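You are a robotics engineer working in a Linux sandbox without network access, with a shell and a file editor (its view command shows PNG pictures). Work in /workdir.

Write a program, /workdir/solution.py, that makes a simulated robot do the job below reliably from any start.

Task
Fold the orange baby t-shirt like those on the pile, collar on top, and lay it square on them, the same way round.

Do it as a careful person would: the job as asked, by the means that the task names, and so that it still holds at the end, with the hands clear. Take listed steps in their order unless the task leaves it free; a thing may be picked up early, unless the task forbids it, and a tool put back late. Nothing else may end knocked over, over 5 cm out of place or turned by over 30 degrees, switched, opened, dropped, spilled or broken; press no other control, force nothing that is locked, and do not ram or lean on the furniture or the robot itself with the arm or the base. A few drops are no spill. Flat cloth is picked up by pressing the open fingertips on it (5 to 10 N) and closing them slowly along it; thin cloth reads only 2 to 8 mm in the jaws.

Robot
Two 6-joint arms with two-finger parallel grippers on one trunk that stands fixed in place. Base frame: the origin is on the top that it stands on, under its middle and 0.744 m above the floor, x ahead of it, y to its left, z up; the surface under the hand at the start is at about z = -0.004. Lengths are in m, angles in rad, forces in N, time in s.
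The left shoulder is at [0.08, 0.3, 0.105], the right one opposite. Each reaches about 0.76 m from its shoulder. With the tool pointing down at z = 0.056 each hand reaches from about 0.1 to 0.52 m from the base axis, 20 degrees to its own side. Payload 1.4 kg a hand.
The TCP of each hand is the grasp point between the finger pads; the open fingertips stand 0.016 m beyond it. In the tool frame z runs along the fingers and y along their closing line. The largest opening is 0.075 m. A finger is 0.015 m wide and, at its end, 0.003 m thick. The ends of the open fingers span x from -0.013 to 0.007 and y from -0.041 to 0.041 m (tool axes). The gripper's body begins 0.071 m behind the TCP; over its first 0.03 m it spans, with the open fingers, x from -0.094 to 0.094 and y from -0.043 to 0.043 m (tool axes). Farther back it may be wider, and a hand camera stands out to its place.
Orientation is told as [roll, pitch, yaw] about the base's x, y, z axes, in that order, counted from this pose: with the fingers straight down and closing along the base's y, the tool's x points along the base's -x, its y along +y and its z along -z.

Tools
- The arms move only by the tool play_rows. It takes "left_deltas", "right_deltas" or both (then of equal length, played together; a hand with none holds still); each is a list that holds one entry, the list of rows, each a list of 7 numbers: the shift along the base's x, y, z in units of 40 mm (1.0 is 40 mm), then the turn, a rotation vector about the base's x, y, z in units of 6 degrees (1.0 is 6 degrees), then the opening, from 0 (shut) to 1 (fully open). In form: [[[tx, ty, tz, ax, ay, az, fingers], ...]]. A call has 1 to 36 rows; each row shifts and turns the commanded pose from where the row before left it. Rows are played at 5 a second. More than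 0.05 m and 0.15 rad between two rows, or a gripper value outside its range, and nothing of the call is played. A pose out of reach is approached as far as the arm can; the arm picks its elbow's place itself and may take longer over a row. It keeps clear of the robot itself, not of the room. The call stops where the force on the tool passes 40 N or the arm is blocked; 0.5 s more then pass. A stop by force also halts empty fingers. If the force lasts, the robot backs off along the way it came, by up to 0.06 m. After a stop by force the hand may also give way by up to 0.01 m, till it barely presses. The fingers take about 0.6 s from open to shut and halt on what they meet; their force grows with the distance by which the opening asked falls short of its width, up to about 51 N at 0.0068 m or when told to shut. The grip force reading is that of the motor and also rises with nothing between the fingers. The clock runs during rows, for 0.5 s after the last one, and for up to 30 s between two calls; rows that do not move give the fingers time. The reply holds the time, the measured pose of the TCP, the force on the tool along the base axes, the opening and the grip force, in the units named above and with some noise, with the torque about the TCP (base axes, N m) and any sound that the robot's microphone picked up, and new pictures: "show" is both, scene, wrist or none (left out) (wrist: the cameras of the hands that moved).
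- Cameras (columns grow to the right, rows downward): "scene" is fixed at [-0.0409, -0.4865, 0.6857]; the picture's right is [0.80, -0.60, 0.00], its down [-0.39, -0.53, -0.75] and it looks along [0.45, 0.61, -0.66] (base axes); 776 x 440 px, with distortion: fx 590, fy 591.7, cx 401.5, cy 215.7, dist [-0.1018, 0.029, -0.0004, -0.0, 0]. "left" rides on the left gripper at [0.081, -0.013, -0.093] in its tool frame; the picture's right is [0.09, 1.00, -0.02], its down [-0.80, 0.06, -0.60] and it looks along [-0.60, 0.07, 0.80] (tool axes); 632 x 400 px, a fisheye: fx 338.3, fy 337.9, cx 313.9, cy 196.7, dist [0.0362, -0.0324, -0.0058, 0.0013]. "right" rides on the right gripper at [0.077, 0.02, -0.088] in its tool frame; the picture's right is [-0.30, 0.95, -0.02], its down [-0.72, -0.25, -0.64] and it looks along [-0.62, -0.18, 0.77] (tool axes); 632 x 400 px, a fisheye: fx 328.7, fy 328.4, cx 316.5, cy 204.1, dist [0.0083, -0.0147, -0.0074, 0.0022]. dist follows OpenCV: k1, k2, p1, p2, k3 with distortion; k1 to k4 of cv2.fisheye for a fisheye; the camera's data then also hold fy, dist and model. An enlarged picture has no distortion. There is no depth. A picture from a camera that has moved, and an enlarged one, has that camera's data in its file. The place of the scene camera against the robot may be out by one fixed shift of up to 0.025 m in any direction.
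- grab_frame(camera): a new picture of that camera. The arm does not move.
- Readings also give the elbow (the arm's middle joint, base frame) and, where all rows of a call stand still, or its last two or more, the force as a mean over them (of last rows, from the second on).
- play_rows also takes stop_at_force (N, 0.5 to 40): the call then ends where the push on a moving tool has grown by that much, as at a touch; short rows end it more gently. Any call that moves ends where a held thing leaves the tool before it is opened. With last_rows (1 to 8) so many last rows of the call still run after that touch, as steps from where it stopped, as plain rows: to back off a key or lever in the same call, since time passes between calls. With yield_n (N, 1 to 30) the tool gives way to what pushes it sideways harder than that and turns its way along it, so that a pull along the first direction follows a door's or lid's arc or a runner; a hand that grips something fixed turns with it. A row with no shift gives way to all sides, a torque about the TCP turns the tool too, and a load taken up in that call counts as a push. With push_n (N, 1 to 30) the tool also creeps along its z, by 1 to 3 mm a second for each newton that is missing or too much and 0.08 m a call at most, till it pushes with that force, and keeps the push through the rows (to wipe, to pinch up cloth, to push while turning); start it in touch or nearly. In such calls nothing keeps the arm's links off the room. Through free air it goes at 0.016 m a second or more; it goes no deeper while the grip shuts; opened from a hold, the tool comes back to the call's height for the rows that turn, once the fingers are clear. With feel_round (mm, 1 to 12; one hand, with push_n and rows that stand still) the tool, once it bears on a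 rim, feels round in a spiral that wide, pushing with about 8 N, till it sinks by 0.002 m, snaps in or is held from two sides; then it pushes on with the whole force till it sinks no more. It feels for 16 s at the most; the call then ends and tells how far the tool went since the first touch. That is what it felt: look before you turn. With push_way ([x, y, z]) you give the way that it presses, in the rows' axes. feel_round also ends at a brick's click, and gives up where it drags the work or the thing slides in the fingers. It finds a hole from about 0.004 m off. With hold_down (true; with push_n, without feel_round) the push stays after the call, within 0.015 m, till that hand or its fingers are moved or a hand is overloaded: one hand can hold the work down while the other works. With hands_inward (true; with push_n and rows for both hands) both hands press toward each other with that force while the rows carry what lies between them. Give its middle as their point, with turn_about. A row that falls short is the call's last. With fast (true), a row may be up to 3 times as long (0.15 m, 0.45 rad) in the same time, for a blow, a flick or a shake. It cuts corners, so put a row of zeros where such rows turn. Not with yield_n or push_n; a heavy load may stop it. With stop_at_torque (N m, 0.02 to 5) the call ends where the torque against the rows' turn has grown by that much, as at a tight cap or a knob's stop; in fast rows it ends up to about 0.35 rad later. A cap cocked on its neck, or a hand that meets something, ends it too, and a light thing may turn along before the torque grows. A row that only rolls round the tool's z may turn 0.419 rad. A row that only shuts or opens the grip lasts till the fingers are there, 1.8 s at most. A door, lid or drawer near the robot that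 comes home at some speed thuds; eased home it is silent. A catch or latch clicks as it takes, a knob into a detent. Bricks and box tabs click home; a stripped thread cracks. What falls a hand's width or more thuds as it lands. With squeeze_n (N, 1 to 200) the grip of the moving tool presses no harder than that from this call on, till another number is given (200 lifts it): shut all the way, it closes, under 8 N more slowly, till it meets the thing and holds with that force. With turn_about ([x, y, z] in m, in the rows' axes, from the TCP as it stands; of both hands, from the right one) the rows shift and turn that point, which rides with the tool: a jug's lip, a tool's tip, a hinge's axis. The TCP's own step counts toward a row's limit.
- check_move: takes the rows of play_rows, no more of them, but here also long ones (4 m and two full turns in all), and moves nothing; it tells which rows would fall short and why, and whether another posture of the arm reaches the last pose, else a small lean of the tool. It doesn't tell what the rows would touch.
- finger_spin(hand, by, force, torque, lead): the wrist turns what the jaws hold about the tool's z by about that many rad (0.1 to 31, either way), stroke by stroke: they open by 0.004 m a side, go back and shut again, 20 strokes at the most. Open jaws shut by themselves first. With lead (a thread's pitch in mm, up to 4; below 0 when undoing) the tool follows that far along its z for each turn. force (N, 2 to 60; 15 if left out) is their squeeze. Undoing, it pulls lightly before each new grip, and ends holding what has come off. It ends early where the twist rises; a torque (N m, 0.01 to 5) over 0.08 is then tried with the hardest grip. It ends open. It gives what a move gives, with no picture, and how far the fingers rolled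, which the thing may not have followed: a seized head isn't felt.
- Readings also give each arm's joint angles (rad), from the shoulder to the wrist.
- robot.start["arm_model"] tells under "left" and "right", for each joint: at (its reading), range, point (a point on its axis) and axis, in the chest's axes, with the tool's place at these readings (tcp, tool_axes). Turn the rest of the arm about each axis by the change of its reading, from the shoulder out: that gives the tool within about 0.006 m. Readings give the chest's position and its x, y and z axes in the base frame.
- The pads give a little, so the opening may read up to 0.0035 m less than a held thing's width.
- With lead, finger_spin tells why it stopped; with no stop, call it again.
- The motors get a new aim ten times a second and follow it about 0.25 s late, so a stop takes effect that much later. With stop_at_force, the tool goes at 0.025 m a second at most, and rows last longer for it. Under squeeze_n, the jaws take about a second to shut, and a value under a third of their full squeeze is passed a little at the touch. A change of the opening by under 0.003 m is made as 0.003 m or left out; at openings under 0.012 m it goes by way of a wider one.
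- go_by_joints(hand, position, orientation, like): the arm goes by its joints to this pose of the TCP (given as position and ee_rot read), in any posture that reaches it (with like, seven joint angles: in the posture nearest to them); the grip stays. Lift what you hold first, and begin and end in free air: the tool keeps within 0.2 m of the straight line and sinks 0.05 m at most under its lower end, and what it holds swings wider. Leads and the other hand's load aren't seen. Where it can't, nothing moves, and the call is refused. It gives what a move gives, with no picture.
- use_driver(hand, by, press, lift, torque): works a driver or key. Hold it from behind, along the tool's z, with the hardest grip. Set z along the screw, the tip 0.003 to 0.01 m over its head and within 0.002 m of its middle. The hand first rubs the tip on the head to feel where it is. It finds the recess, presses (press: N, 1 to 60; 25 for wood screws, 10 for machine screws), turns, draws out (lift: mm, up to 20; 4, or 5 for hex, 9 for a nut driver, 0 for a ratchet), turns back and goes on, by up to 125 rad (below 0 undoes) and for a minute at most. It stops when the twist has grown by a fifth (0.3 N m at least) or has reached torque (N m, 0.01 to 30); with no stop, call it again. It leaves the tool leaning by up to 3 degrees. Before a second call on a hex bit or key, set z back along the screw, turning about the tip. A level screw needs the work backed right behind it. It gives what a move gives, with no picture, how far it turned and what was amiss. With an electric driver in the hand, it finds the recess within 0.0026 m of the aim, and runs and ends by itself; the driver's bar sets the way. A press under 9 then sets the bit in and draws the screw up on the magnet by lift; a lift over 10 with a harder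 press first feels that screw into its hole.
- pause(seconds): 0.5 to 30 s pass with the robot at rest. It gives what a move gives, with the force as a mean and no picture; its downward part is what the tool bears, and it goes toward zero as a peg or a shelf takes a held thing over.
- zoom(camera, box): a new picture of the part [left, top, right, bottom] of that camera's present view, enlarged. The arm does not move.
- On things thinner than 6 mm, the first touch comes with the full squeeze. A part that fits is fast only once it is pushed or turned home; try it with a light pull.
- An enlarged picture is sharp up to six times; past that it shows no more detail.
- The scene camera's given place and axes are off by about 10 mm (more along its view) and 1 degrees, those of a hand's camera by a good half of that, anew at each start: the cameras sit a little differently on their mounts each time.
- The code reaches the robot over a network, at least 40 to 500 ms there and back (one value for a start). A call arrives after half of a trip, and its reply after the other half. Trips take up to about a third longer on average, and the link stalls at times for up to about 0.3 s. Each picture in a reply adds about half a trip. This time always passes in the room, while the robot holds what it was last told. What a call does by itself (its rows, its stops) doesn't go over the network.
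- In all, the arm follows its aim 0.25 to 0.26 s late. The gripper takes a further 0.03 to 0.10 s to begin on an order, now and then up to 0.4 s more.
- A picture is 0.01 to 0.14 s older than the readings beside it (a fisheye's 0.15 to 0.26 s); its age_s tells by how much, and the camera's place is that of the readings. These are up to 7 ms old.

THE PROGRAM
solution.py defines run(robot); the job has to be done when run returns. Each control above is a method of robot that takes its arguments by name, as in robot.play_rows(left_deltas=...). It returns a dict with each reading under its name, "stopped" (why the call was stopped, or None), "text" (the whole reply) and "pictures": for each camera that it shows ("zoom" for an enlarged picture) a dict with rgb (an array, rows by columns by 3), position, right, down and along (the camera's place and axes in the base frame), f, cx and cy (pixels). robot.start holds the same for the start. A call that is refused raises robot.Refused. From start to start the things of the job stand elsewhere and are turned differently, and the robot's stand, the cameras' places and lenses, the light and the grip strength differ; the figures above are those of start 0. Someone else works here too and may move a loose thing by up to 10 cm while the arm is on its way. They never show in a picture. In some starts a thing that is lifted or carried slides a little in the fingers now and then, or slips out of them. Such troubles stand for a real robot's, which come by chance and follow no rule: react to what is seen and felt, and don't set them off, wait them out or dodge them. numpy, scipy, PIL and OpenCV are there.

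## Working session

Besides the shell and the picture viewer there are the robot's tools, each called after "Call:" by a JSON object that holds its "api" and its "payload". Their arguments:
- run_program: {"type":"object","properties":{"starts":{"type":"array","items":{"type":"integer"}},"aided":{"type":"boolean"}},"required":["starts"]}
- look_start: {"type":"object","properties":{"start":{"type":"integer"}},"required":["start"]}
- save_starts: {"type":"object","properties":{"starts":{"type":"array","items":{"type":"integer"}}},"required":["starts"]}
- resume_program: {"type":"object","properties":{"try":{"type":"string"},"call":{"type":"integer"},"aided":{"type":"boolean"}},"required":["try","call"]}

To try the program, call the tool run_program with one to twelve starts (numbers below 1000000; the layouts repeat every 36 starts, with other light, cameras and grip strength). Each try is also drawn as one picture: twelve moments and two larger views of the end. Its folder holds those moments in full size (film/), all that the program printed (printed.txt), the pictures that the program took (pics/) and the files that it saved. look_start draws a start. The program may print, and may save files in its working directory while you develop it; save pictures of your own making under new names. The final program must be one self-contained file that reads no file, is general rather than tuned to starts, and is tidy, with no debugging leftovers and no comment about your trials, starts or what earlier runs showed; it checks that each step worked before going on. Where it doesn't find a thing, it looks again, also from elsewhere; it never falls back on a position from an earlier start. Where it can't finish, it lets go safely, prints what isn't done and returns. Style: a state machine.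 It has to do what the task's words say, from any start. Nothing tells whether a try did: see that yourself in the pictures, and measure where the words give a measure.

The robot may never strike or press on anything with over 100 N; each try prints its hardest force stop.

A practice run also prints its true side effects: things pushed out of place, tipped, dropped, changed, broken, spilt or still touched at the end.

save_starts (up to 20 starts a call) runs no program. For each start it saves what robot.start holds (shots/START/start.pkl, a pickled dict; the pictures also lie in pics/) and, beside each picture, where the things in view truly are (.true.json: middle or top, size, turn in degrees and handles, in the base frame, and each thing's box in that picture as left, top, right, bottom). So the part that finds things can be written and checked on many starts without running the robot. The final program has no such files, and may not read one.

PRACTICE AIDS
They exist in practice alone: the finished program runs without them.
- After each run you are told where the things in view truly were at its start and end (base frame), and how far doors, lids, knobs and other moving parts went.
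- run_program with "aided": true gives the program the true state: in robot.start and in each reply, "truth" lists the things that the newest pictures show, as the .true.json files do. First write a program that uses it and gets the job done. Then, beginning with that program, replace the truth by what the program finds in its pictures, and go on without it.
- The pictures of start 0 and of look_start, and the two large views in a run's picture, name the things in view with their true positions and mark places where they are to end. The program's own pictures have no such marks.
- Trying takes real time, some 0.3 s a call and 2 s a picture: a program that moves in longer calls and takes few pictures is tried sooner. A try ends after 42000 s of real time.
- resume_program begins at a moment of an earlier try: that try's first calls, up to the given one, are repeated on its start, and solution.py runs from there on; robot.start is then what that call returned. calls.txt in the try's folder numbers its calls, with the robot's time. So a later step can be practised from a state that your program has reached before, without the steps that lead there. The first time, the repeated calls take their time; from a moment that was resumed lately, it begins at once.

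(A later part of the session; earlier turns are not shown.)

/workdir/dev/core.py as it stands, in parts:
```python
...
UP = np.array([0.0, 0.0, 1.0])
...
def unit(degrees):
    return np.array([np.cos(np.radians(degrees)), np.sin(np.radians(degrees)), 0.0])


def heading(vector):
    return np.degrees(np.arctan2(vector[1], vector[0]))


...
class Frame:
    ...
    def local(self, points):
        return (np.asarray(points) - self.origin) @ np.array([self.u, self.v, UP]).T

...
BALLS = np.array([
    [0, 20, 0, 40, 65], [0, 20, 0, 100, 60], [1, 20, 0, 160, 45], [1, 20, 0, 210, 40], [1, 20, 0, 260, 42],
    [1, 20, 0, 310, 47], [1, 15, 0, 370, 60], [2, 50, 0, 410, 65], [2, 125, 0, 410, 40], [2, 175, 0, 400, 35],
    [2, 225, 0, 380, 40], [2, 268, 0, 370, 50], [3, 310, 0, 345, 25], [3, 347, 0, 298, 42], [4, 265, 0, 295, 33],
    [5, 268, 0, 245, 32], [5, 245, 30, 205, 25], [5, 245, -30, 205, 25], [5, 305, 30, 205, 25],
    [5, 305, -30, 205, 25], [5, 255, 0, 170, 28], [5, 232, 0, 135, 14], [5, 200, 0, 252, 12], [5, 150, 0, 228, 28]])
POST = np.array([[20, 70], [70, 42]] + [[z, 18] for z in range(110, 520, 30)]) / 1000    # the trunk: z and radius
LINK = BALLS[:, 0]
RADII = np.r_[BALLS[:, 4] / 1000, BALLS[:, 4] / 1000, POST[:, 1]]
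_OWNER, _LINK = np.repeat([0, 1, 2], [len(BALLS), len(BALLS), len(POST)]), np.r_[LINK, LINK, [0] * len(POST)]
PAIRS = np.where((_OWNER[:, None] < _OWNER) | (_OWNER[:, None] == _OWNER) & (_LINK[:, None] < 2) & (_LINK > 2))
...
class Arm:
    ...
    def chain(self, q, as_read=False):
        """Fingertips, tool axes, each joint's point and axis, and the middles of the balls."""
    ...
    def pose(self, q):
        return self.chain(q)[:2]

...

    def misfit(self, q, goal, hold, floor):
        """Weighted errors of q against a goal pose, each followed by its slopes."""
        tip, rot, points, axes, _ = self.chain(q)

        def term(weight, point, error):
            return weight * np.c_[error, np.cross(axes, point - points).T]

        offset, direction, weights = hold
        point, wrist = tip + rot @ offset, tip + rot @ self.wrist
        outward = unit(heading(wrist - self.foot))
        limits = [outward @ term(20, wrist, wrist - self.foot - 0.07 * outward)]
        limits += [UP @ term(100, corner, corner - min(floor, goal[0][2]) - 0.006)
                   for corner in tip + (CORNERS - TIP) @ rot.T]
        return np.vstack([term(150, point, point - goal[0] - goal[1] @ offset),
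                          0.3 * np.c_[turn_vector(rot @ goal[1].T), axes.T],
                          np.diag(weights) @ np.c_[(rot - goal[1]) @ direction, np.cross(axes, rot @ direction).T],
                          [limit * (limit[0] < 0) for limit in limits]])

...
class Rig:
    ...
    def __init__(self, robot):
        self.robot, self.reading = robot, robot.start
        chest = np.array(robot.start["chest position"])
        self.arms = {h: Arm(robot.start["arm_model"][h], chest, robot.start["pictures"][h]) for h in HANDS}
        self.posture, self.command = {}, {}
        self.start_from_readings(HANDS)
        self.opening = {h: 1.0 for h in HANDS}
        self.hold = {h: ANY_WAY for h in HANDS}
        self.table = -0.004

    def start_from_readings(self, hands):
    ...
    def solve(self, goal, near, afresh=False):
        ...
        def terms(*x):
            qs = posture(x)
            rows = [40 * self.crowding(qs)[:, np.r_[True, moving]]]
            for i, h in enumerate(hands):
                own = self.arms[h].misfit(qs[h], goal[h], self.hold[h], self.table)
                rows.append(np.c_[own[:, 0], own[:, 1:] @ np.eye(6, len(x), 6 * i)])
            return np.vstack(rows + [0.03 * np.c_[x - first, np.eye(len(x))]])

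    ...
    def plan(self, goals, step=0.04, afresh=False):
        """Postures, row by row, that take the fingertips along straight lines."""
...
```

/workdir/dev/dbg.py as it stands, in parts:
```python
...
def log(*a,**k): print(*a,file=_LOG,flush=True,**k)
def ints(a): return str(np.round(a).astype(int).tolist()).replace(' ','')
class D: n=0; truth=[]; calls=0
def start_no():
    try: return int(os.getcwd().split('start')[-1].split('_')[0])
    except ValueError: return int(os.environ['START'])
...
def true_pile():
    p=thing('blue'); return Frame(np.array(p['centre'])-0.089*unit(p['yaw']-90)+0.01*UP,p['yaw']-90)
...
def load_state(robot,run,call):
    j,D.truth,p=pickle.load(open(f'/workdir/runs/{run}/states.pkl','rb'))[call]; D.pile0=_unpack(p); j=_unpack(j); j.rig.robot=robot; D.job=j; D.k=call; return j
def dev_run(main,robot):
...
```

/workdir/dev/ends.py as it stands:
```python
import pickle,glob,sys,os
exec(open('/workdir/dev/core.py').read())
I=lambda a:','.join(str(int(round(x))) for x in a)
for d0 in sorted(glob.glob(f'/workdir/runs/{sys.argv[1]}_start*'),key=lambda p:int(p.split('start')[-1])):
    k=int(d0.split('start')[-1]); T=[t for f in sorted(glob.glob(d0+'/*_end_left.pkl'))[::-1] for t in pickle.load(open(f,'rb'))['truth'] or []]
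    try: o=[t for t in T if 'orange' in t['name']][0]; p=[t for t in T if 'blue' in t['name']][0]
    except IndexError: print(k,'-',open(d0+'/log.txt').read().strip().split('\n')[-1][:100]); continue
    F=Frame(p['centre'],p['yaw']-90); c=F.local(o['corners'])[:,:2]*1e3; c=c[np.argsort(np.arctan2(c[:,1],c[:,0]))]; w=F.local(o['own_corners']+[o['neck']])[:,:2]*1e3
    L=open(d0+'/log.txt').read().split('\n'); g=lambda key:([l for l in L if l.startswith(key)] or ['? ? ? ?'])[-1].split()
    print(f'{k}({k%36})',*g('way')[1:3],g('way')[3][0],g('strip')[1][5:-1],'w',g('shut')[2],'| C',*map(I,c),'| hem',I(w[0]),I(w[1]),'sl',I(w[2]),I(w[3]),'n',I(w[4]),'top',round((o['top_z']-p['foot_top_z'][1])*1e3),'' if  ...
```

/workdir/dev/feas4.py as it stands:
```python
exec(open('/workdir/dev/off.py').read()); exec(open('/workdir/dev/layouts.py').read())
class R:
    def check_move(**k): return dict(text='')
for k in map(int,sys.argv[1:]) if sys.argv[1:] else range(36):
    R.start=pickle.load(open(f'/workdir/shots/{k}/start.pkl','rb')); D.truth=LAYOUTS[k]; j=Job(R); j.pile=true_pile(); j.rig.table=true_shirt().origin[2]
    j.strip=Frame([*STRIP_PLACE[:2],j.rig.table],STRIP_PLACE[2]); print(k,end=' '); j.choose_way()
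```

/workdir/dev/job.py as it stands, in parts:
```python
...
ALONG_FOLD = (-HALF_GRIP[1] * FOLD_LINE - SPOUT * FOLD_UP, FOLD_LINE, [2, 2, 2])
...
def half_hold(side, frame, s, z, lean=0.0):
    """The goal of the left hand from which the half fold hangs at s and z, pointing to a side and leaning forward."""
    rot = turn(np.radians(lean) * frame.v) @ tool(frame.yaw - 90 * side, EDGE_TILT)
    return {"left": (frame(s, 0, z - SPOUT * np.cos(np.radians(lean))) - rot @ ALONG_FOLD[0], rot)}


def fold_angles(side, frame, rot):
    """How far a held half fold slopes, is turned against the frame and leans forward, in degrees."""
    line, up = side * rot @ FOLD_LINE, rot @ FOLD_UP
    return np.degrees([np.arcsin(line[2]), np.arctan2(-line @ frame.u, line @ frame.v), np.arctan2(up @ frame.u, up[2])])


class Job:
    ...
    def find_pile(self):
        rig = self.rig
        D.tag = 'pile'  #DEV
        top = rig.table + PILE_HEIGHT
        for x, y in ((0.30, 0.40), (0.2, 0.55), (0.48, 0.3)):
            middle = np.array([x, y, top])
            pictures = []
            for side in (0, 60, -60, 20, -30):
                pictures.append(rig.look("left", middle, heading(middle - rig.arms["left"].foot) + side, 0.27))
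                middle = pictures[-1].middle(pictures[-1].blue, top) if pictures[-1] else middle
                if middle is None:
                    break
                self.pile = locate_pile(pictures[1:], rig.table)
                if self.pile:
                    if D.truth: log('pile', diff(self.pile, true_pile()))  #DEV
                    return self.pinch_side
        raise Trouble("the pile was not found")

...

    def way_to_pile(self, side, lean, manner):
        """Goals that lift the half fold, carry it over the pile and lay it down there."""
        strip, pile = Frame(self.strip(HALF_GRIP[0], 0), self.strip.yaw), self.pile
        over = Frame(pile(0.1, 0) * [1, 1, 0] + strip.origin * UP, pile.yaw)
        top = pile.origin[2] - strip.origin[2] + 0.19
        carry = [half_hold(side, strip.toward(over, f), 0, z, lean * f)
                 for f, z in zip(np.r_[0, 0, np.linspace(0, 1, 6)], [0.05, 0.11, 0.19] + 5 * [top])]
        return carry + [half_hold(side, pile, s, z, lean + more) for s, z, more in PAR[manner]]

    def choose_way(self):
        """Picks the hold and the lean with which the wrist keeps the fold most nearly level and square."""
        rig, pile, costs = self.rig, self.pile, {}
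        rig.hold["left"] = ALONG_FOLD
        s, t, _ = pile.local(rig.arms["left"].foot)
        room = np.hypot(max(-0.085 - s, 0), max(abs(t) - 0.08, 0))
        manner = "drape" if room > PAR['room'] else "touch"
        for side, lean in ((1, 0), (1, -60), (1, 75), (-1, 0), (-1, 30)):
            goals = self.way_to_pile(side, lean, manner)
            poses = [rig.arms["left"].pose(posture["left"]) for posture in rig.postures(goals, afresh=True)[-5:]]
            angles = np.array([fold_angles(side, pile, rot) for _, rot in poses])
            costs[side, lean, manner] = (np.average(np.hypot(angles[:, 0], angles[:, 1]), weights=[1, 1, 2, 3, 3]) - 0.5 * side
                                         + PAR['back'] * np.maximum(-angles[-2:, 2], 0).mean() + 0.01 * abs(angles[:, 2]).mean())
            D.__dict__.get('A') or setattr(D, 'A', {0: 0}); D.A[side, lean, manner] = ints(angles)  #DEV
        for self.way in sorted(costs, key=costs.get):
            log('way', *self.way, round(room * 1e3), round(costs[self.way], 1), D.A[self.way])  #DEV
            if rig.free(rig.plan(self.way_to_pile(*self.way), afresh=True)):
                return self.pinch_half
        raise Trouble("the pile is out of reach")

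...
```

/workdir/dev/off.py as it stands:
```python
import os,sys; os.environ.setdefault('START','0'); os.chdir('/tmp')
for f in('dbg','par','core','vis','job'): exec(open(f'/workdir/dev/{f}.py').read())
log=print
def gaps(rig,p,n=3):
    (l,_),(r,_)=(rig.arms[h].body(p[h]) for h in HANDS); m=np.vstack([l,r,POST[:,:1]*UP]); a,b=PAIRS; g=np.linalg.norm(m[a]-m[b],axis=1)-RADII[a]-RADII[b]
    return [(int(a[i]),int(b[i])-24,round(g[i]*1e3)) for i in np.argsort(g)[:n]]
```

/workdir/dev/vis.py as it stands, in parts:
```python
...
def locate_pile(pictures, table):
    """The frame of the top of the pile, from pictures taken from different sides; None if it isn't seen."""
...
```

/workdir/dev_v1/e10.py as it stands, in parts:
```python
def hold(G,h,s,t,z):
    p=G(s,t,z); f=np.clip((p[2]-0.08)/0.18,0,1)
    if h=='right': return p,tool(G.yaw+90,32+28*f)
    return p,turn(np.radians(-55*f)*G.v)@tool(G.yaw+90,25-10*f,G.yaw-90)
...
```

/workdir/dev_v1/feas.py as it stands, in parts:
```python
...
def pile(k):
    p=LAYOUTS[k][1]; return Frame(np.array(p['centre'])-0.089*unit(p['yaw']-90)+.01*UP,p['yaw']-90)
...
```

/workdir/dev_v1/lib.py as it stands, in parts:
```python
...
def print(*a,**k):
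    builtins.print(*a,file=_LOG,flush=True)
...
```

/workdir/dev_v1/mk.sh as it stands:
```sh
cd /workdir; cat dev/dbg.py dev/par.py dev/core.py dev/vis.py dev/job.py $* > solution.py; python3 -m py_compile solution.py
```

```bash
cd /workdir && python3 - <<'E'
c=open('dev/core.py').read()
c=c.replace("def misfit(self, q, goal, hold, floor):","def misfit(self, q, goal, hold, floor, pile):")
c=c.replace('''        tip, rot, points, axes, _ = self.chain(q)

        def term''','''        tip, rot, points, axes, balls = self.chain(q)

        def term''')
c=c.replace('''        return np.vstack([term(150,''','''        for ball, radius in zip(balls[WRIST], RADII[WRIST]) if pile else ():
            gap = ball - pile(*np.clip(pile.local(ball), [0, -0.085, -1], [0.18, 0.085, 0]))
            way = gap / (np.linalg.norm(gap) + 1e-9)
            limits.append(way @ term(60, ball, gap - (radius + 0.008) * way))
        return np.vstack([term(150,''')
c=c.replace("LINK = BALLS[:, 0]\n","LINK = BALLS[:, 0]\nWRIST = slice(12, 16)\n")
c=c.replace("self.hold[h], self.table)","self.hold[h], self.table, self.pile)").replace("        self.table = -0.004\n","        self.table, self.pile = -0.004, None\n")
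open('dev/core.py','w').write(c)
j=open('dev/job.py').read()
j=j.replace("self.pile = locate_pile(","self.pile = rig.pile = locate_pile(")
open('dev/job.py','w').write(j)
f=open('dev/feas4.py').read().replace("j.pile=true_pile()","j.pile=j.rig.pile=true_pile()"); open('dev/feas4.py','w').write(f)
E
python3 dev/feas4.py 16 18 11 19 26; cat > dev/t5.py <<'E'
exec(open('/workdir/dev/off.py').read())
S=pickle.load(open('/workdir/runs/042_start166/states.pkl','rb')); j=load_state(None,'042_start166',max(S)); rig=j.rig; rig.pile=j.pile; rig.hold['left']=ALONG_FOLD; arm=rig.arms['left']
P=rig.plan(j.way_to_pile(1,0,'touch'),afresh=True); print(len(P))
for p in P[-32:]:
    t,r=arm.pose(p['left']); print(ints(np.degrees(p['left'])),ints(j.pile.local(t+r@ALONG_FOLD[0])*1e3),ints(fold_angles(1,j.pile,r)),ints((t+r@arm.wrist-arm.foot)*1e3))
E
python3 dev/t5.py
```

```text
16 way 1 0 drape 113 8.6 [[34,23,40],[15,0,70],[10,4,45],[2,1,46],[1,1,38]]
18 way 1 0 drape 161 14.0 [[32,38,59],[15,30,72],[12,6,77],[7,0,72],[1,1,71]]
11 way 1 -60 drape 288 10.6 [[0,11,-87],[0,11,-87],[0,0,-86],[0,0,-81],[-3,4,-76]]
19 way 1 -60 drape 234 5.9 [[0,0,-83],[0,0,-83],[0,0,-75],[0,0,-68],[0,1,-63]]
26 way 1 0 drape 109 5.2 [[19,19,15],[12,5,44],[4,3,36],[1,1,29],[0,0,25]]
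41
[64,27,78,85,133,-36] [238,-289,82] [0,-10,-27] [158,-344,265]
[66,23,78,85,136,-33] [238,-289,109] [-1,-10,-32] [146,-338,285]
[66,17,84,84,138,-32] [229,-270,127] [-1,-10,-35] [136,-315,299]
[66,11,88,84,140,-31] [220,-251,145] [-1,-9,-38] [126,-292,312]
[66,5,91,85,142,-31] [211,-231,163] [-1,-9,-41] [116,-270,325]
[64,-1,97,85,141,-32] [197,-203,163] [-1,-8,-40] [112,-241,327]
[62,-7,102,85,141,-34] [183,-174,163] [-1,-7,-40] [107,-213,329]
[59,-13,107,85,140,-36] [169,-145,163] [-1,-6,-39] [103,-184,330]
[56,-19,111,85,139,-40] [155,-116,163] [-1,-5,-38] [99,-155,332]
[51,-25,114,85,138,-46] [142,-87,163] [-1,-4,-36] [96,-127,334]
[44,-30,116,85,136,-55] [128,-58,163] [-1,-3,-33] [97,-100,339]
[34,-33,116,85,133,-65] [114,-29,162] [0,-1,-28] [103,-75,344]
[22,-33,114,85,128,-80] [100,0,163] [0,0,-21] [114,-49,353]
[22,-42,118,84,127,-79] [81,-1,163] [-3,-1,-27] [81,-36,350]
[16,-47,118,85,120,-87] [61,-1,163] [-6,-3,-26] [64,-21,356]
[-5,-49,116,85,104,-109] [41,0,163] [-12,-7,-22] [53,3,366]
[-16,-56,118,85,99,-115] [22,0,162] [-12,-5,-27] [27,7,360]
[9,-85,130,80,117,-92] [0,0,161] [-4,-5,-54] [-54,7,303]
[18,-85,131,85,121,-86] [-3,0,141] [-6,-7,-51] [-51,15,293]
[13,-85,134,85,118,-90] [-5,0,122] [-5,-6,-46] [-44,8,283]
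[26,-85,137,85,125,-75] [11,-1,116] [-9,-6,-51] [-35,15,273]
[38,-85,140,85,132,-60] [28,-1,109] [-14,-5,-57] [-24,15,260]
[48,-85,145,85,140,-44] [44,-1,101] [-17,-3,-63] [-14,11,243]
[28,-49,137,80,131,-71] [60,0,91] [0,0,-25] [65,-39,276]
[25,-41,137,75,130,-75] [75,0,76] [1,0,-19] [94,-47,267]
[22,-32,136,72,128,-78] [90,0,63] [1,0,-12] [124,-55,257]
[20,-23,133,70,127,-81] [105,0,50] [1,0,-6] [155,-61,247]
[19,-13,129,69,126,-83] [120,0,38] [0,0,0] [186,-67,237]
[18,-6,125,71,125,-83] [127,0,29] [0,0,6] [209,-73,227]
[18,2,121,73,125,-84] [135,0,21] [0,0,13] [231,-78,216]
[17,9,116,76,125,-85] [142,0,13] [0,0,19] [254,-84,204]
[17,17,111,80,124,-85] [150,0,6] [0,0,25] [277,-88,191]
```

```bash
cd /workdir && python3 - <<'E'
c=open('dev/core.py').read()
c=c.replace("outward = unit(heading(wrist - self.foot))","outward = np.cross(axes[1], UP)").replace("term(20, wrist, wrist - self.foot - 0.07 * outward)","term(30, wrist, wrist - self.foot - 0.07 * outward)")
open('dev/core.py','w').write(c)
E
cat > dev/t5.py <<'E'
exec(open('/workdir/dev/off.py').read())
run=sys.argv[1]; S=pickle.load(open(f'/workdir/runs/{run}/states.pkl','rb')); k=min(k for k in S if S[k][0]['way']) if any(S[k][0]['way'] for k in S) else max(S)
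j=load_state(None,run,k); rig=j.rig; rig.pile=j.pile if len(sys.argv)<5 else None; rig.hold['left']=ALONG_FOLD; arm=rig.arms['left']; way=eval(sys.argv[2])
P=rig.plan(j.way_to_pile(*way),afresh=True); print(len(P))
for p in P[-int(sys.argv[3]):]:
    t,r,_,_,b=arm.chain(p['left']); print(ints(np.degrees(p['left'])),ints(j.pile.local(t+r@ALONG_FOLD[0])*1e3),ints(fold_angles(way[0],j.pile,r)),ints((t+r@arm.wrist-arm.foot)[:2]*1e3),ints(j.pile.local(b[13])*1e3))
E
python3 dev/t5.py 042_start166 "(1,0,'touch')" 19; python3 dev/t5.py 042_start162 "(1,0,'drape')" 18 x
```

```text
38
[44,-30,116,85,136,-55] [128,-58,163] [-1,-3,-33] [97,-100] [104,-180,306]
[34,-33,116,85,133,-65] [114,-29,162] [0,-1,-28] [103,-75] [108,-143,314]
[22,-33,114,85,128,-80] [100,0,163] [0,0,-21] [114,-49] [117,-101,325]
[17,-45,117,85,122,-79] [69,0,164] [-7,2,-29] [71,-25] [67,-81,338]
[-19,-49,115,85,95,-115] [37,2,163] [-17,-4,-26] [50,16] [24,-7,358]
[-25,-62,120,85,97,-115] [4,3,159] [-11,2,-32] [5,2] [-26,-29,350]
[-28,-59,123,85,96,-115] [4,6,138] [-15,5,-29] [19,10] [-12,-13,333]
[-24,-61,127,85,98,-115] [-2,3,120] [-14,4,-26] [19,8] [-9,-16,315]
[-16,-49,125,85,99,-113] [20,2,112] [-19,1,-17] [61,17] [40,-4,306]
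[18,-50,131,85,122,-77] [40,0,101] [-7,3,-21] [63,-24] [62,-83,273]
[28,-49,137,80,131,-71] [60,0,91] [0,0,-25] [65,-39] [66,-110,246]
[25,-41,137,75,130,-75] [75,0,76] [1,0,-19] [94,-47] [98,-107,233]
[22,-32,136,72,128,-78] [90,0,63] [1,0,-12] [124,-55] [130,-105,218]
[20,-23,133,70,127,-81] [105,0,50] [1,0,-6] [155,-61] [163,-102,202]
[19,-13,129,69,126,-83] [120,0,38] [0,0,0] [186,-67] [194,-98,186]
[18,-6,125,71,125,-83] [127,0,29] [0,0,6] [209,-73] [217,-98,168]
[18,2,121,73,125,-84] [135,0,21] [0,0,13] [231,-78] [239,-97,150]
[17,9,116,76,125,-85] [142,0,13] [0,0,19] [254,-84] [261,-96,130]
[17,17,111,80,124,-85] [150,0,6] [0,0,25] [277,-88] [281,-95,110]
42
[-12,-12,118,87,162,-118] [100,0,163] [23,11,48] [205,43] [280,-55,213]
[-18,-12,119,87,163,-118] [70,0,163] [24,16,50] [196,63] [256,-37,207]
[-25,-11,120,87,166,-118] [40,0,164] [25,21,53] [188,86] [231,-16,198]
[-33,-9,120,87,168,-118] [10,0,165] [26,26,56] [180,111] [203,6,188]
[-40,-6,120,87,171,-118] [-20,0,166] [26,31,60] [171,140] [172,29,176]
[-48,-2,118,87,174,-118] [-50,0,168] [27,35,63] [160,170] [138,51,165]
[-48,1,121,87,174,-118] [-50,-1,147] [23,33,66] [161,171] [137,49,135]
[-48,6,123,87,174,-118] [-50,-1,127] [18,32,70] [162,172] [137,47,106]
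[-48,10,125,87,174,-118] [-50,-1,107] [13,30,74] [164,174] [136,45,77]
[-48,16,125,87,174,-118] [-50,0,88] [9,29,78] [166,176] [136,42,48]
[-42,14,129,87,174,-118] [-28,-1,87] [8,24,79] [173,150] [160,21,45]
[-36,13,131,87,174,-117] [-7,-1,85] [7,18,80] [179,126] [182,0,42]
[-30,12,133,87,174,-117] [14,-1,84] [6,12,81] [185,104] [202,-20,40]
[-24,12,134,87,174,-118] [35,0,83] [5,6,82] [190,83] [220,-39,37]
[-17,14,131,87,169,-117] [68,0,71] [3,3,79] [211,64] [253,-48,36]
[-11,17,128,87,164,-118] [100,0,59] [2,1,77] [232,45] [284,-56,34]
[-8,22,125,82,160,-117] [125,0,32] [2,1,73] [251,34] [311,-57,20]
[-5,26,122,77,156,-118] [150,0,6] [1,1,68] [269,23] [336,-58,8]
```

```bash
cd /workdir && python3 - <<'E'
c=open('dev/core.py').read()
c=c.replace("(radius + 0.008) * way","(radius + 0.022) * way")
open('dev/core.py','w').write(c)
j=open('dev/job.py').read()
j=j.replace("def way_to_pile(self, side, lean, manner):","def way_to_pile(self, side, lean, manner, ahead=0.0):")
j=j.replace("[half_hold(side, pile, s, z, lean + more) for s, z, more in PAR[manner]]","[half_hold(side, pile, s + ahead * (1 - s / 0.16), z, lean + more) for s, z, more in PAR[manner]]")
j=j.replace('''        for self.way in sorted(costs, key=costs.get):
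            log('way', *self.way, round(room * 1e3), round(costs[self.way], 1), D.A[self.way])  #DEV''','''        costs = {(*way, ahead): cost + 200 * ahead for way, cost in costs.items() for ahead in (0, 0.01, 0.02)}
        for self.way in sorted(costs, key=costs.get):
            log('way', *self.way, round(room * 1e3), round(costs[self.way], 1), D.A[self.way[:3]])  #DEV''')
open('dev/job.py','w').write(j)
E
cat > dev/par.py <<'E'
PAR=dict(g=(.077,.063),sh=.324,w=(.081,.068),T=.05,tilt=36,op=1.0,F=20,cop=.04,sm=.162,back=.08,rel=.5,watch=0,room=.045,
 drape=((-.045,.19,0),(-.045,.125,0),(.035,.118,0),(.10,.09,15),(.15,.03,25)),touch=((.003,.175,-25),(-.005,.142,-30),(.06,.115,-25),(.12,.065,0),(.15,.03,25)),
 leans=(-80,-40,0,40,80),sf=(.155,.163,.157,.145,.138),zf=(.06,.04,.022,.03,.045))
_V={"op=.8,sm=.158":(196,206,195,198,202,183)}
for _v,_ks in _V.items():
    if start_no() in _ks: PAR.update(eval('dict(%s)'%_v)); log(_v)
def run(robot): dev_run(main,robot)
E
bash dev/mk.sh; python3 dev/feas4.py 11 18 22 31 16
```

```text
11 way 1 -60 drape 0 288 12.7 [[0,10,-87],[0,10,-87],[0,0,-86],[0,0,-81],[-8,11,-72]]
18 way 1 0 drape 0 161 14.6 [[31,36,60],[17,29,71],[14,7,75],[9,0,71],[1,1,71]]
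22 way 1 0 touch 0 0 2.3 [[-12,-1,-32],[-14,2,-28],[0,0,-25],[0,0,0],[0,0,25]]
31 way 1 -60 drape 0 235 7.5 [[0,2,-87],[0,2,-87],[0,0,-81],[0,0,-74],[-2,2,-67]]
16 way 1 0 drape 0 113 9.4 [[32,22,38],[19,2,63],[11,5,42],[2,2,44],[1,1,38]]
```

Call:
{"api": "run_program", "payload": {"starts": [160,170,159,162,166,147,196,206,195,198,202,183], "aided": true}}

```text
start 160: the program ran to its end; ended at 130 s after 80 calls; force stops 0; side effects: none; picture: runs/043_start160/film.png
truly, at the start (base frame, m): orange baby t-shirt middle [0.243, 0.023, -0.002], its own corners (two of the hem, then the upper outer ends) [[0.369, -0.165, -0.002], [0.46, 0.088, 0.0], [0.231, 0.249, -0.001], [0.09, -0.144, -0.001]], the middle of its top edge [0.092, 0.077, -0.003], 100% lying open; folded blue baby t-shirt middle [0.258, 0.385, 0.046], turned 50.0 degrees; folded yellow baby t-shirt middle [0.254, 0.383, 0.026], turned 51.0 degrees; folded green baby t-shirt middle [0.262, 0.383, 0.006], turned 48.0 degrees
truly, at the end (base frame, m): orange baby t-shirt middle [0.268, 0.372, 0.068], its own corners (two of the hem, then the upper outer ends) [[0.164, 0.37, 0.069], [0.226, 0.456, 0.066], [0.242, 0.363, 0.061], [0.208, 0.387, 0.062]], the middle of its top edge [0.199, 0.417, 0.064], 31% lying open; folded blue baby t-shirt middle [0.258, 0.385, 0.046], turned 50.0 degrees; folded yellow baby t-shirt middle [0.254, 0.383, 0.026], turned 51.0 degrees; folded green baby t-shirt middle [0.262, 0.383, 0.006], turned 48.0 degrees

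start 170: the program ran to its end; ended at 155 s after 80 calls; force stops 0; side effects: none; picture: runs/043_start170/film.png
truly, at the start (base frame, m): orange baby t-shirt middle [0.306, 0.033, -0.002], its own corners (two of the hem, then the upper outer ends) [[0.521, -0.039, -0.002], [0.438, 0.217, 0.0], [0.159, 0.205, -0.001], [0.287, -0.192, -0.001]], the middle of its top edge [0.153, -0.016, -0.002], 100% lying open; folded blue baby t-shirt middle [0.251, 0.464, 0.046], turned 82.0 degrees; folded yellow baby t-shirt middle [0.246, 0.469, 0.026], turned 83.0 degrees; folded green baby t-shirt middle [0.253, 0.474, 0.006], turned 81.0 degrees
truly, at the end (base frame, m): orange baby t-shirt middle [0.273, 0.464, 0.07], its own corners (two of the hem, then the upper outer ends) [[0.19, 0.445, 0.067], [0.191, 0.514, 0.066], [0.282, 0.421, 0.065], [0.237, 0.491, 0.07]], the middle of its top edge [0.187, 0.473, 0.063], 27% lying open; folded blue baby t-shirt middle [0.251, 0.464, 0.046], turned 82.0 degrees; folded yellow baby t-shirt middle [0.246, 0.469, 0.026], turned 83.0 degrees; folded green baby t-shirt middle [0.253, 0.474, 0.006], turned 81.0 degrees

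start 159: the program ran to its end; ended at 161 s after 80 calls; force stops 0; side effects: none; picture: runs/043_start159/film.png
truly, at the start (base frame, m): orange baby t-shirt middle [0.321, 0.013, -0.001], its own corners (two of the hem, then the upper outer ends) [[0.544, -0.024, -0.001], [0.422, 0.216, 0.001], [0.148, 0.16, 0.0], [0.337, -0.213, 0.0]], the middle of its top edge [0.177, -0.059, -0.001], 100% lying open; folded blue baby t-shirt middle [0.257, 0.374, 0.047], turned 61.0 degrees; folded yellow baby t-shirt middle [0.253, 0.373, 0.027], turned 62.0 degrees; folded green baby t-shirt middle [0.261, 0.374, 0.007], turned 59.0 degrees
truly, at the end (base frame, m): orange baby t-shirt middle [0.274, 0.367, 0.072], its own corners (two of the hem, then the upper outer ends) [[0.194, 0.381, 0.072], [0.208, 0.427, 0.068], [0.264, 0.319, 0.067], [0.248, 0.405, 0.07]], the middle of its top edge [0.196, 0.414, 0.069], 27% lying open; folded blue baby t-shirt middle [0.257, 0.374, 0.047], turned 61.0 degrees; folded yellow baby t-shirt middle [0.253, 0.373, 0.027], turned 62.0 degrees; folded green baby t-shirt middle [0.261, 0.374, 0.007], turned 59.0 degrees

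start 162: the program ran to its end; ended at 144 s after 80 calls; force stops 0; side effects: none; picture: runs/043_start162/film.png
truly, at the start (base frame, m): orange baby t-shirt middle [0.266, 0.055, 0.0], its own corners (two of the hem, then the upper outer ends) [[0.425, -0.106, 0.0], [0.466, 0.16, 0.002], [0.211, 0.275, 0.001], [0.147, -0.138, 0.001]], the middle of its top edge [0.107, 0.08, 0.0], 100% lying open; folded blue baby t-shirt middle [0.204, 0.494, 0.048], turned 57.0 degrees; folded yellow baby t-shirt middle [0.201, 0.492, 0.028], turned 58.0 degrees; folded green baby t-shirt middle [0.209, 0.493, 0.008], turned 56.0 degrees
truly, at the end (base frame, m): orange baby t-shirt middle [0.225, 0.477, 0.07], its own corners (two of the hem, then the upper outer ends) [[0.116, 0.469, 0.06], [0.178, 0.548, 0.069], [0.194, 0.485, 0.063], [0.143, 0.464, 0.068]], the middle of its top edge [0.153, 0.516, 0.067], 31% lying open; folded blue baby t-shirt middle [0.204, 0.494, 0.048], turned 57.0 degrees; folded yellow baby t-shirt middle [0.201, 0.492, 0.028], turned 58.0 degrees; folded green baby t-shirt middle [0.209, 0.493, 0.008], turned 56.0 degrees

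start 166: the program ran to its end; ended at 140 s after 79 calls; force stops 0; side effects: none; picture: runs/043_start166/film.png
truly, at the start (base frame, m): orange baby t-shirt middle [0.255, -0.032, -0.002], its own corners (two of the hem, then the upper outer ends) [[0.466, -0.116, -0.003], [0.397, 0.145, 0.0], [0.117, 0.148, -0.002], [0.224, -0.257, -0.002]], the middle of its top edge [0.1, -0.073, -0.003], 100% lying open; folded blue baby t-shirt middle [0.238, 0.324, 0.045], turned 77.0 degrees; folded yellow baby t-shirt middle [0.234, 0.329, 0.025], turned 78.0 degrees; folded green baby t-shirt middle [0.241, 0.334, 0.005], turned 75.0 degrees
truly, at the end (base frame, m): orange baby t-shirt middle [0.264, 0.315, 0.07], its own corners (two of the hem, then the upper outer ends) [[0.183, 0.287, 0.064], [0.2, 0.374, 0.065], [0.248, 0.282, 0.068], [0.209, 0.339, 0.072]], the middle of its top edge [0.177, 0.342, 0.064], 28% lying open; folded blue baby t-shirt middle [0.238, 0.324, 0.045], turned 77.0 degrees; folded yellow baby t-shirt middle [0.234, 0.329, 0.025], turned 78.0 degrees; folded green baby t-shirt middle [0.241, 0.334, 0.005], turned 75.0 degrees

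start 147: the program ran to its end; ended at 138 s after 83 calls; force stops 0; side effects: none; picture: runs/043_start147/film.png
truly, at the start (base frame, m): orange baby t-shirt middle [0.278, 0.133, -0.006], its own corners (two of the hem, then the upper outer ends) [[0.486, 0.045, -0.006], [0.423, 0.306, -0.004], [0.143, 0.315, -0.005], [0.242, -0.091, -0.005]], the middle of its top edge [0.121, 0.095, -0.007], 100% lying open; folded blue baby t-shirt middle [0.287, 0.48, 0.042], turned 79.0 degrees; folded yellow baby t-shirt middle [0.283, 0.485, 0.022], turned 81.0 degrees; folded green baby t-shirt middle [0.29, 0.49, 0.001], turned 78.0 degrees
truly, at the end (base frame, m): orange baby t-shirt middle [0.304, 0.481, 0.066], its own corners (two of the hem, then the upper outer ends) [[0.227, 0.478, 0.069], [0.222, 0.509, 0.064], [0.305, 0.434, 0.061], [0.261, 0.515, 0.067]], the middle of its top edge [0.213, 0.494, 0.07], 26% lying open; folded blue baby t-shirt middle [0.287, 0.48, 0.042], turned 79.0 degrees; folded yellow baby t-shirt middle [0.283, 0.485, 0.022], turned 81.0 degrees; folded green baby t-shirt middle [0.29, 0.49, 0.001], turned 78.0 degrees

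start 196: the program ran to its end; ended at 124 s after 79 calls; force stops 0; side effects: none; picture: runs/043_start196/film.png
truly, at the start (base frame, m): orange baby t-shirt middle [0.243, 0.023, -0.002], its own corners (two of the hem, then the upper outer ends) [[0.369, -0.165, -0.002], [0.46, 0.088, 0.0], [0.231, 0.249, -0.001], [0.09, -0.144, -0.001]], the middle of its top edge [0.092, 0.077, -0.003], 100% lying open; folded blue baby t-shirt middle [0.258, 0.385, 0.046], turned 50.0 degrees; folded yellow baby t-shirt middle [0.254, 0.383, 0.026], turned 51.0 degrees; folded green baby t-shirt middle [0.262, 0.383, 0.006], turned 48.0 degrees
truly, at the end (base frame, m): orange baby t-shirt middle [0.264, 0.38, 0.068], its own corners (two of the hem, then the upper outer ends) [[0.216, 0.385, 0.058], [0.227, 0.468, 0.066], [0.25, 0.371, 0.061], [0.17, 0.371, 0.065]], the middle of its top edge [0.21, 0.436, 0.063], 32% lying open; folded blue baby t-shirt middle [0.258, 0.385, 0.046], turned 50.0 degrees; folded yellow baby t-shirt middle [0.254, 0.383, 0.026], turned 51.0 degrees; folded green baby t-shirt middle [0.262, 0.383, 0.006], turned 48.0 degrees

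start 206: the program ran to its end; ended at 134 s after 80 calls; force stops 0; side effects: none; picture: runs/043_start206/film.png
truly, at the start (base frame, m): orange baby t-shirt middle [0.306, 0.033, -0.002], its own corners (two of the hem, then the upper outer ends) [[0.521, -0.039, -0.002], [0.438, 0.217, 0.0], [0.159, 0.205, -0.001], [0.287, -0.192, -0.001]], the middle of its top edge [0.153, -0.016, -0.002], 100% lying open; folded blue baby t-shirt middle [0.251, 0.464, 0.046], turned 82.0 degrees; folded yellow baby t-shirt middle [0.246, 0.469, 0.026], turned 83.0 degrees; folded green baby t-shirt middle [0.253, 0.474, 0.006], turned 81.0 degrees
truly, at the end (base frame, m): orange baby t-shirt middle [0.265, 0.46, 0.069], its own corners (two of the hem, then the upper outer ends) [[0.178, 0.429, 0.067], [0.177, 0.505, 0.068], [0.267, 0.423, 0.072], [0.216, 0.485, 0.067]], the middle of its top edge [0.183, 0.476, 0.067], 28% lying open; folded blue baby t-shirt middle [0.251, 0.464, 0.046], turned 82.0 degrees; folded yellow baby t-shirt middle [0.246, 0.469, 0.026], turned 83.0 degrees; folded green baby t-shirt middle [0.253, 0.474, 0.006], turned 81.0 degrees

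start 195: the program ran to its end; ended at 131 s after 79 calls; force stops 0; side effects: none; picture: runs/043_start195/film.png
truly, at the start (base frame, m): orange baby t-shirt middle [0.321, 0.013, -0.001], its own corners (two of the hem, then the upper outer ends) [[0.544, -0.024, -0.001], [0.422, 0.216, 0.001], [0.148, 0.16, 0.0], [0.337, -0.213, 0.0]], the middle of its top edge [0.177, -0.059, -0.001], 100% lying open; folded blue baby t-shirt middle [0.257, 0.374, 0.047], turned 61.0 degrees; folded yellow baby t-shirt middle [0.253, 0.373, 0.027], turned 62.0 degrees; folded green baby t-shirt middle [0.261, 0.374, 0.007], turned 59.0 degrees
truly, at the end (base frame, m): orange baby t-shirt middle [0.266, 0.37, 0.07], its own corners (two of the hem, then the upper outer ends) [[0.177, 0.388, 0.074], [0.203, 0.445, 0.069], [0.274, 0.32, 0.066], [0.24, 0.403, 0.068]], the middle of its top edge [0.186, 0.404, 0.074], 28% lying open; folded blue baby t-shirt middle [0.257, 0.374, 0.047], turned 61.0 degrees; folded yellow baby t-shirt middle [0.253, 0.373, 0.027], turned 62.0 degrees; folded green baby t-shirt middle [0.261, 0.374, 0.007], turned 59.0 degrees

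start 198: the program ran to its end; ended at 140 s after 79 calls; force stops 0; side effects: none; picture: runs/043_start198/film.png
truly, at the start (base frame, m): orange baby t-shirt middle [0.266, 0.055, 0.0], its own corners (two of the hem, then the upper outer ends) [[0.425, -0.106, 0.0], [0.466, 0.16, 0.002], [0.211, 0.275, 0.001], [0.147, -0.138, 0.001]], the middle of its top edge [0.107, 0.08, 0.0], 100% lying open; folded blue baby t-shirt middle [0.204, 0.494, 0.048], turned 57.0 degrees; folded yellow baby t-shirt middle [0.201, 0.492, 0.028], turned 58.0 degrees; folded green baby t-shirt middle [0.209, 0.493, 0.008], turned 56.0 degrees
truly, at the end (base frame, m): orange baby t-shirt middle [0.215, 0.486, 0.072], its own corners (two of the hem, then the upper outer ends) [[0.199, 0.5, 0.059], [0.157, 0.559, 0.069], [0.193, 0.476, 0.077], [0.146, 0.466, 0.059]], the middle of its top edge [0.169, 0.556, 0.069], 32% lying open; folded blue baby t-shirt middle [0.205, 0.494, 0.048], turned 57.0 degrees; folded yellow baby t-shirt middle [0.201, 0.492, 0.028], turned 58.0 degrees; folded green baby t-shirt middle [0.209, 0.493, 0.008], turned 56.0 degrees

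start 202: the program ran to its end; ended at 127 s after 79 calls; force stops 0; side effects: none; picture: runs/043_start202/film.png
truly, at the start (base frame, m): orange baby t-shirt middle [0.255, -0.032, -0.002], its own corners (two of the hem, then the upper outer ends) [[0.466, -0.116, -0.003], [0.397, 0.145, 0.0], [0.117, 0.148, -0.002], [0.224, -0.257, -0.002]], the middle of its top edge [0.1, -0.073, -0.003], 100% lying open; folded blue baby t-shirt middle [0.238, 0.324, 0.045], turned 77.0 degrees; folded yellow baby t-shirt middle [0.234, 0.329, 0.025], turned 78.0 degrees; folded green baby t-shirt middle [0.241, 0.334, 0.005], turned 75.0 degrees
truly, at the end (base frame, m): orange baby t-shirt middle [0.263, 0.32, 0.069], its own corners (two of the hem, then the upper outer ends) [[0.177, 0.288, 0.062], [0.195, 0.389, 0.065], [0.252, 0.29, 0.066], [0.221, 0.339, 0.074]], the middle of its top edge [0.178, 0.344, 0.062], 29% lying open; folded blue baby t-shirt middle [0.238, 0.324, 0.045], turned 77.0 degrees; folded yellow baby t-shirt middle [0.234, 0.329, 0.025], turned 78.0 degrees; folded green baby t-shirt middle [0.241, 0.334, 0.005], turned 75.0 degrees

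start 183: the program ran to its end; ended at 153 s after 80 calls; force stops 0; side effects: none; picture: runs/043_start183/film.png
truly, at the start (base frame, m): orange baby t-shirt middle [0.278, 0.133, -0.006], its own corners (two of the hem, then the upper outer ends) [[0.486, 0.045, -0.006], [0.423, 0.306, -0.004], [0.143, 0.315, -0.005], [0.242, -0.091, -0.005]], the middle of its top edge [0.121, 0.095, -0.007], 100% lying open; folded blue baby t-shirt middle [0.287, 0.48, 0.042], turned 79.0 degrees; folded yellow baby t-shirt middle [0.283, 0.485, 0.022], turned 81.0 degrees; folded green baby t-shirt middle [0.29, 0.49, 0.001], turned 78.0 degrees
truly, at the end (base frame, m): orange baby t-shirt middle [0.295, 0.477, 0.065], its own corners (two of the hem, then the upper outer ends) [[0.211, 0.459, 0.064], [0.212, 0.52, 0.063], [0.27, 0.454, 0.062], [0.223, 0.456, 0.067]], the middle of its top edge [0.214, 0.498, 0.062], 29% lying open; folded blue baby t-shirt middle [0.287, 0.48, 0.042], turned 79.0 degrees; folded yellow baby t-shirt middle [0.283, 0.485, 0.022], turned 81.0 degrees; folded green baby t-shirt middle [0.29, 0.49, 0.001], turned 78.0 degrees
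```

```bash
cd /workdir && python3 dev/ends.py 043; grep -h '!!\|??\|chk' runs/043_*/log.txt | cut -c1-140
```

```text
147(3) 1 0 d 148,139,127 w 7.0 | C -52,-79 89,-51 88,83 -72,65 | hem -59,-13 -69,16 sl 26,-42 -32,29 n -75,0 top 39 
159(15) 1 0 d 154,142,126 w 7.0 | C -54,-82 89,-56 88,76 -72,65 | hem -58,-24 -69,23 sl 33,-45 -23,23 n -73,5 top 35 
160(16) 1 0 d 166,160,152 w 8.3 | C -32,-110 81,-72 79,88 -70,74 | hem -62,-72 -70,34 sl 2,-27 -40,-31 n -66,-13 top 37 
162(18) 1 0 d 157,149,138 w 8.3 | C -61,-75 95,-67 103,79 -47,84 | hem -60,-69 -51,31 sl -3,-13 -35,-58 n -55,-9 top 46 
166(22) 1 0 t 156,142,123 w 7.2 | C -49,-87 92,-69 96,77 -59,70 | hem -45,-48 -48,40 sl 19,-39 -32,8 n -63,4 top 36 
170(26) 1 0 d 157,148,136 w 7.2 | C -52,-83 86,-62 94,81 -63,78 | hem -58,-27 -66,41 sl 37,-38 -18,25 n -65,0 top 35 
183(3) 1 0 d 146,142,135 w 6.4 | C -42,-98 84,-66 78,79 -80,73 | hem -71,-35 -81,25 sl -12,-29 -58,-36 n -75,4 top 43 
195(15) 1 0 d 154,148,140 w 6.5 | C -62,-84 83,-65 80,78 -79,75 | hem -77,-27 -82,36 sl 41,-39 -29,17 n -77,-8 top 32 
196(16) 1 0 d 166,158,147 w 6.8 | C -34,-107 82,-62 91,76 -75,87 | hem -32,-27 -77,44 sl 3,-16 -58,-67 n -70,8 top 38 
198(18) 1 0 d 152,146,139 w 6.6 | C -51,-100 79,-62 97,75 -48,99 | hem -8,2 -76,28 sl 0,-22 -34,-56 n -64,32 top 45 blue[1,1,0,0]
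202(22) 1 0 t 153,149,143 w 6.3 | C -44,-84 90,-66 100,85 -60,76 | hem -51,-49 -57,54 sl 21,-30 -20,11 n -63,6 top 36 
206(26) 1 0 d 154,149,143 w 7.3 | C -58,-88 82,-67 87,80 -76,69 | hem -67,-45 -79,30 sl 22,-38 -38,16 n -69,2 top 37 
```

```bash
cd /workdir; python3 dev/tv.py 6 250 blue 0.018 .14 $(for d in runs/043_*; do ls $d/*_end_left.pkl | tail -1; done)
```

```text
(no output)
```

View /workdir/dev/m.png

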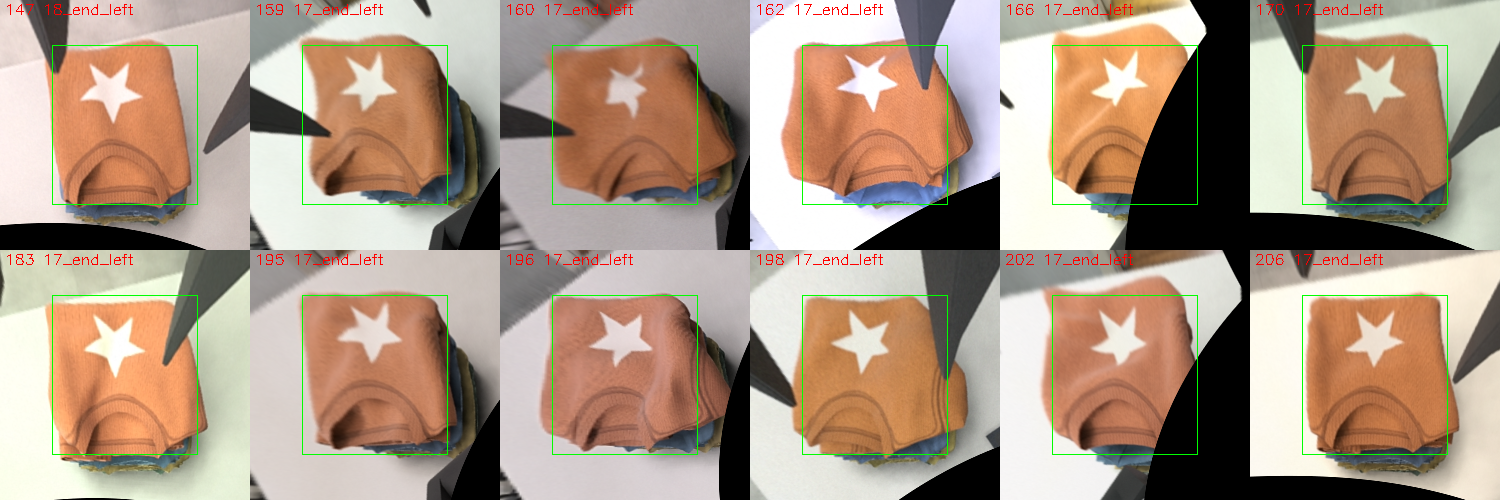

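```bash
cd /workdir && for k in 147 159 170 206 183 160 196 162 198; do echo $k $(grep '^strip' runs/043_start$k/log.txt | cut -d' ' -f3) $(grep '^hang' runs/043_start$k/log.txt); done; python3 dev/t5.py 043_start160 "(1,0,'drape')" 42 | cut -d' ' -f1-3 | awk 'NR%2==0'
```

```text
147 [[328,-12],[336,3],[117,-43],[58,25],[2,7]] hang [[27,-22,-142],[15,19,-149],[30,-46,-55],[-5,29,-96],[-30,-1,-140]]
159 [[315,-4],[319,25],[108,-43],[51,17],[-9,2]] hang [[15,-32,-129],[3,23,-136],[13,-52,-37],[-13,21,-78],[-37,1,-129]]
170 [[327,-14],[336,18],[110,-43],[60,22],[0,3]] hang [[13,-33,-136],[1,41,-145],[16,-44,-38],[-4,26,-81],[-27,-4,-132]]
206 [[328,-25],[340,18],[102,-44],[54,33],[0,5]] hang [[15,-40,-143],[-1,31,-155],[11,-41,-57],[-16,29,-95],[-30,4,-135]]
183 [[328,-16],[340,6],[119,-36],[58,30],[2,5]] hang [[28,-34,-150],[22,27,-160],[21,-32,-89],[6,-16,-130],[-26,5,-141]]
160 [[329,-39],[333,19],[93,-38],[68,20],[0,-2]] hang [[21,-40,-141],[2,54,-140],[13,-25,-72],[-4,19,-91],[-24,6,-134]]
196 [[329,-42],[332,14],[100,-23],[65,20],[0,0]] hang [[34,-71,-161],[-3,59,-153],[25,-14,-78],[5,6,-115],[-20,14,-140]]
162 [[334,-37],[339,7],[100,-31],[71,24],[6,1]] hang [[16,-23,-183],[1,73,-135],[11,11,-105],[-1,15,-128],[-31,33,-141]]
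198 [[334,-37],[346,7],[99,-42],[73,12],[8,4]] hang [[15,-12,-185],[-6,78,-152],[10,-1,-95],[-9,47,-103],[-35,54,-135]]
[61,44,73,82,122,-41] [368,-271,-30] [0,17,-9]
[64,34,77,82,129,-36] [368,-271,30] [-1,16,-20]
[67,27,79,82,136,-31] [368,-270,83] [-1,16,-32]
[67,17,84,82,140,-32] [350,-253,128] [-1,14,-38]
[64,5,91,82,140,-39] [314,-216,163] [-1,12,-37]
[55,-8,100,82,134,-57] [261,-162,163] [0,10,-27]
[41,-18,106,82,128,-79] [207,-108,163] [0,6,-17]
[22,-23,107,82,124,-105] [154,-54,163] [0,3,-5]
[13,-22,109,82,130,-112] [118,-18,163] [5,8,4]
[7,-25,114,82,138,-113] [72,0,162] [12,13,11]
[3,-34,123,82,147,-113] [15,0,162] [21,19,17]
[-6,-37,130,82,159,-115] [-45,0,163] [30,23,33]
[-4,-32,137,82,161,-115] [-45,-1,135] [27,15,41]
[-3,-24,142,82,164,-115] [-45,-1,110] [22,7,52]
[2,-18,139,82,158,-115] [-18,0,95] [16,4,50]
[7,-13,129,82,147,-115] [35,0,91] [10,5,40]
[13,4,119,82,141,-115] [100,0,64] [2,1,43]
[16,12,119,67,136,-115] [150,0,6] [1,1,34]
```

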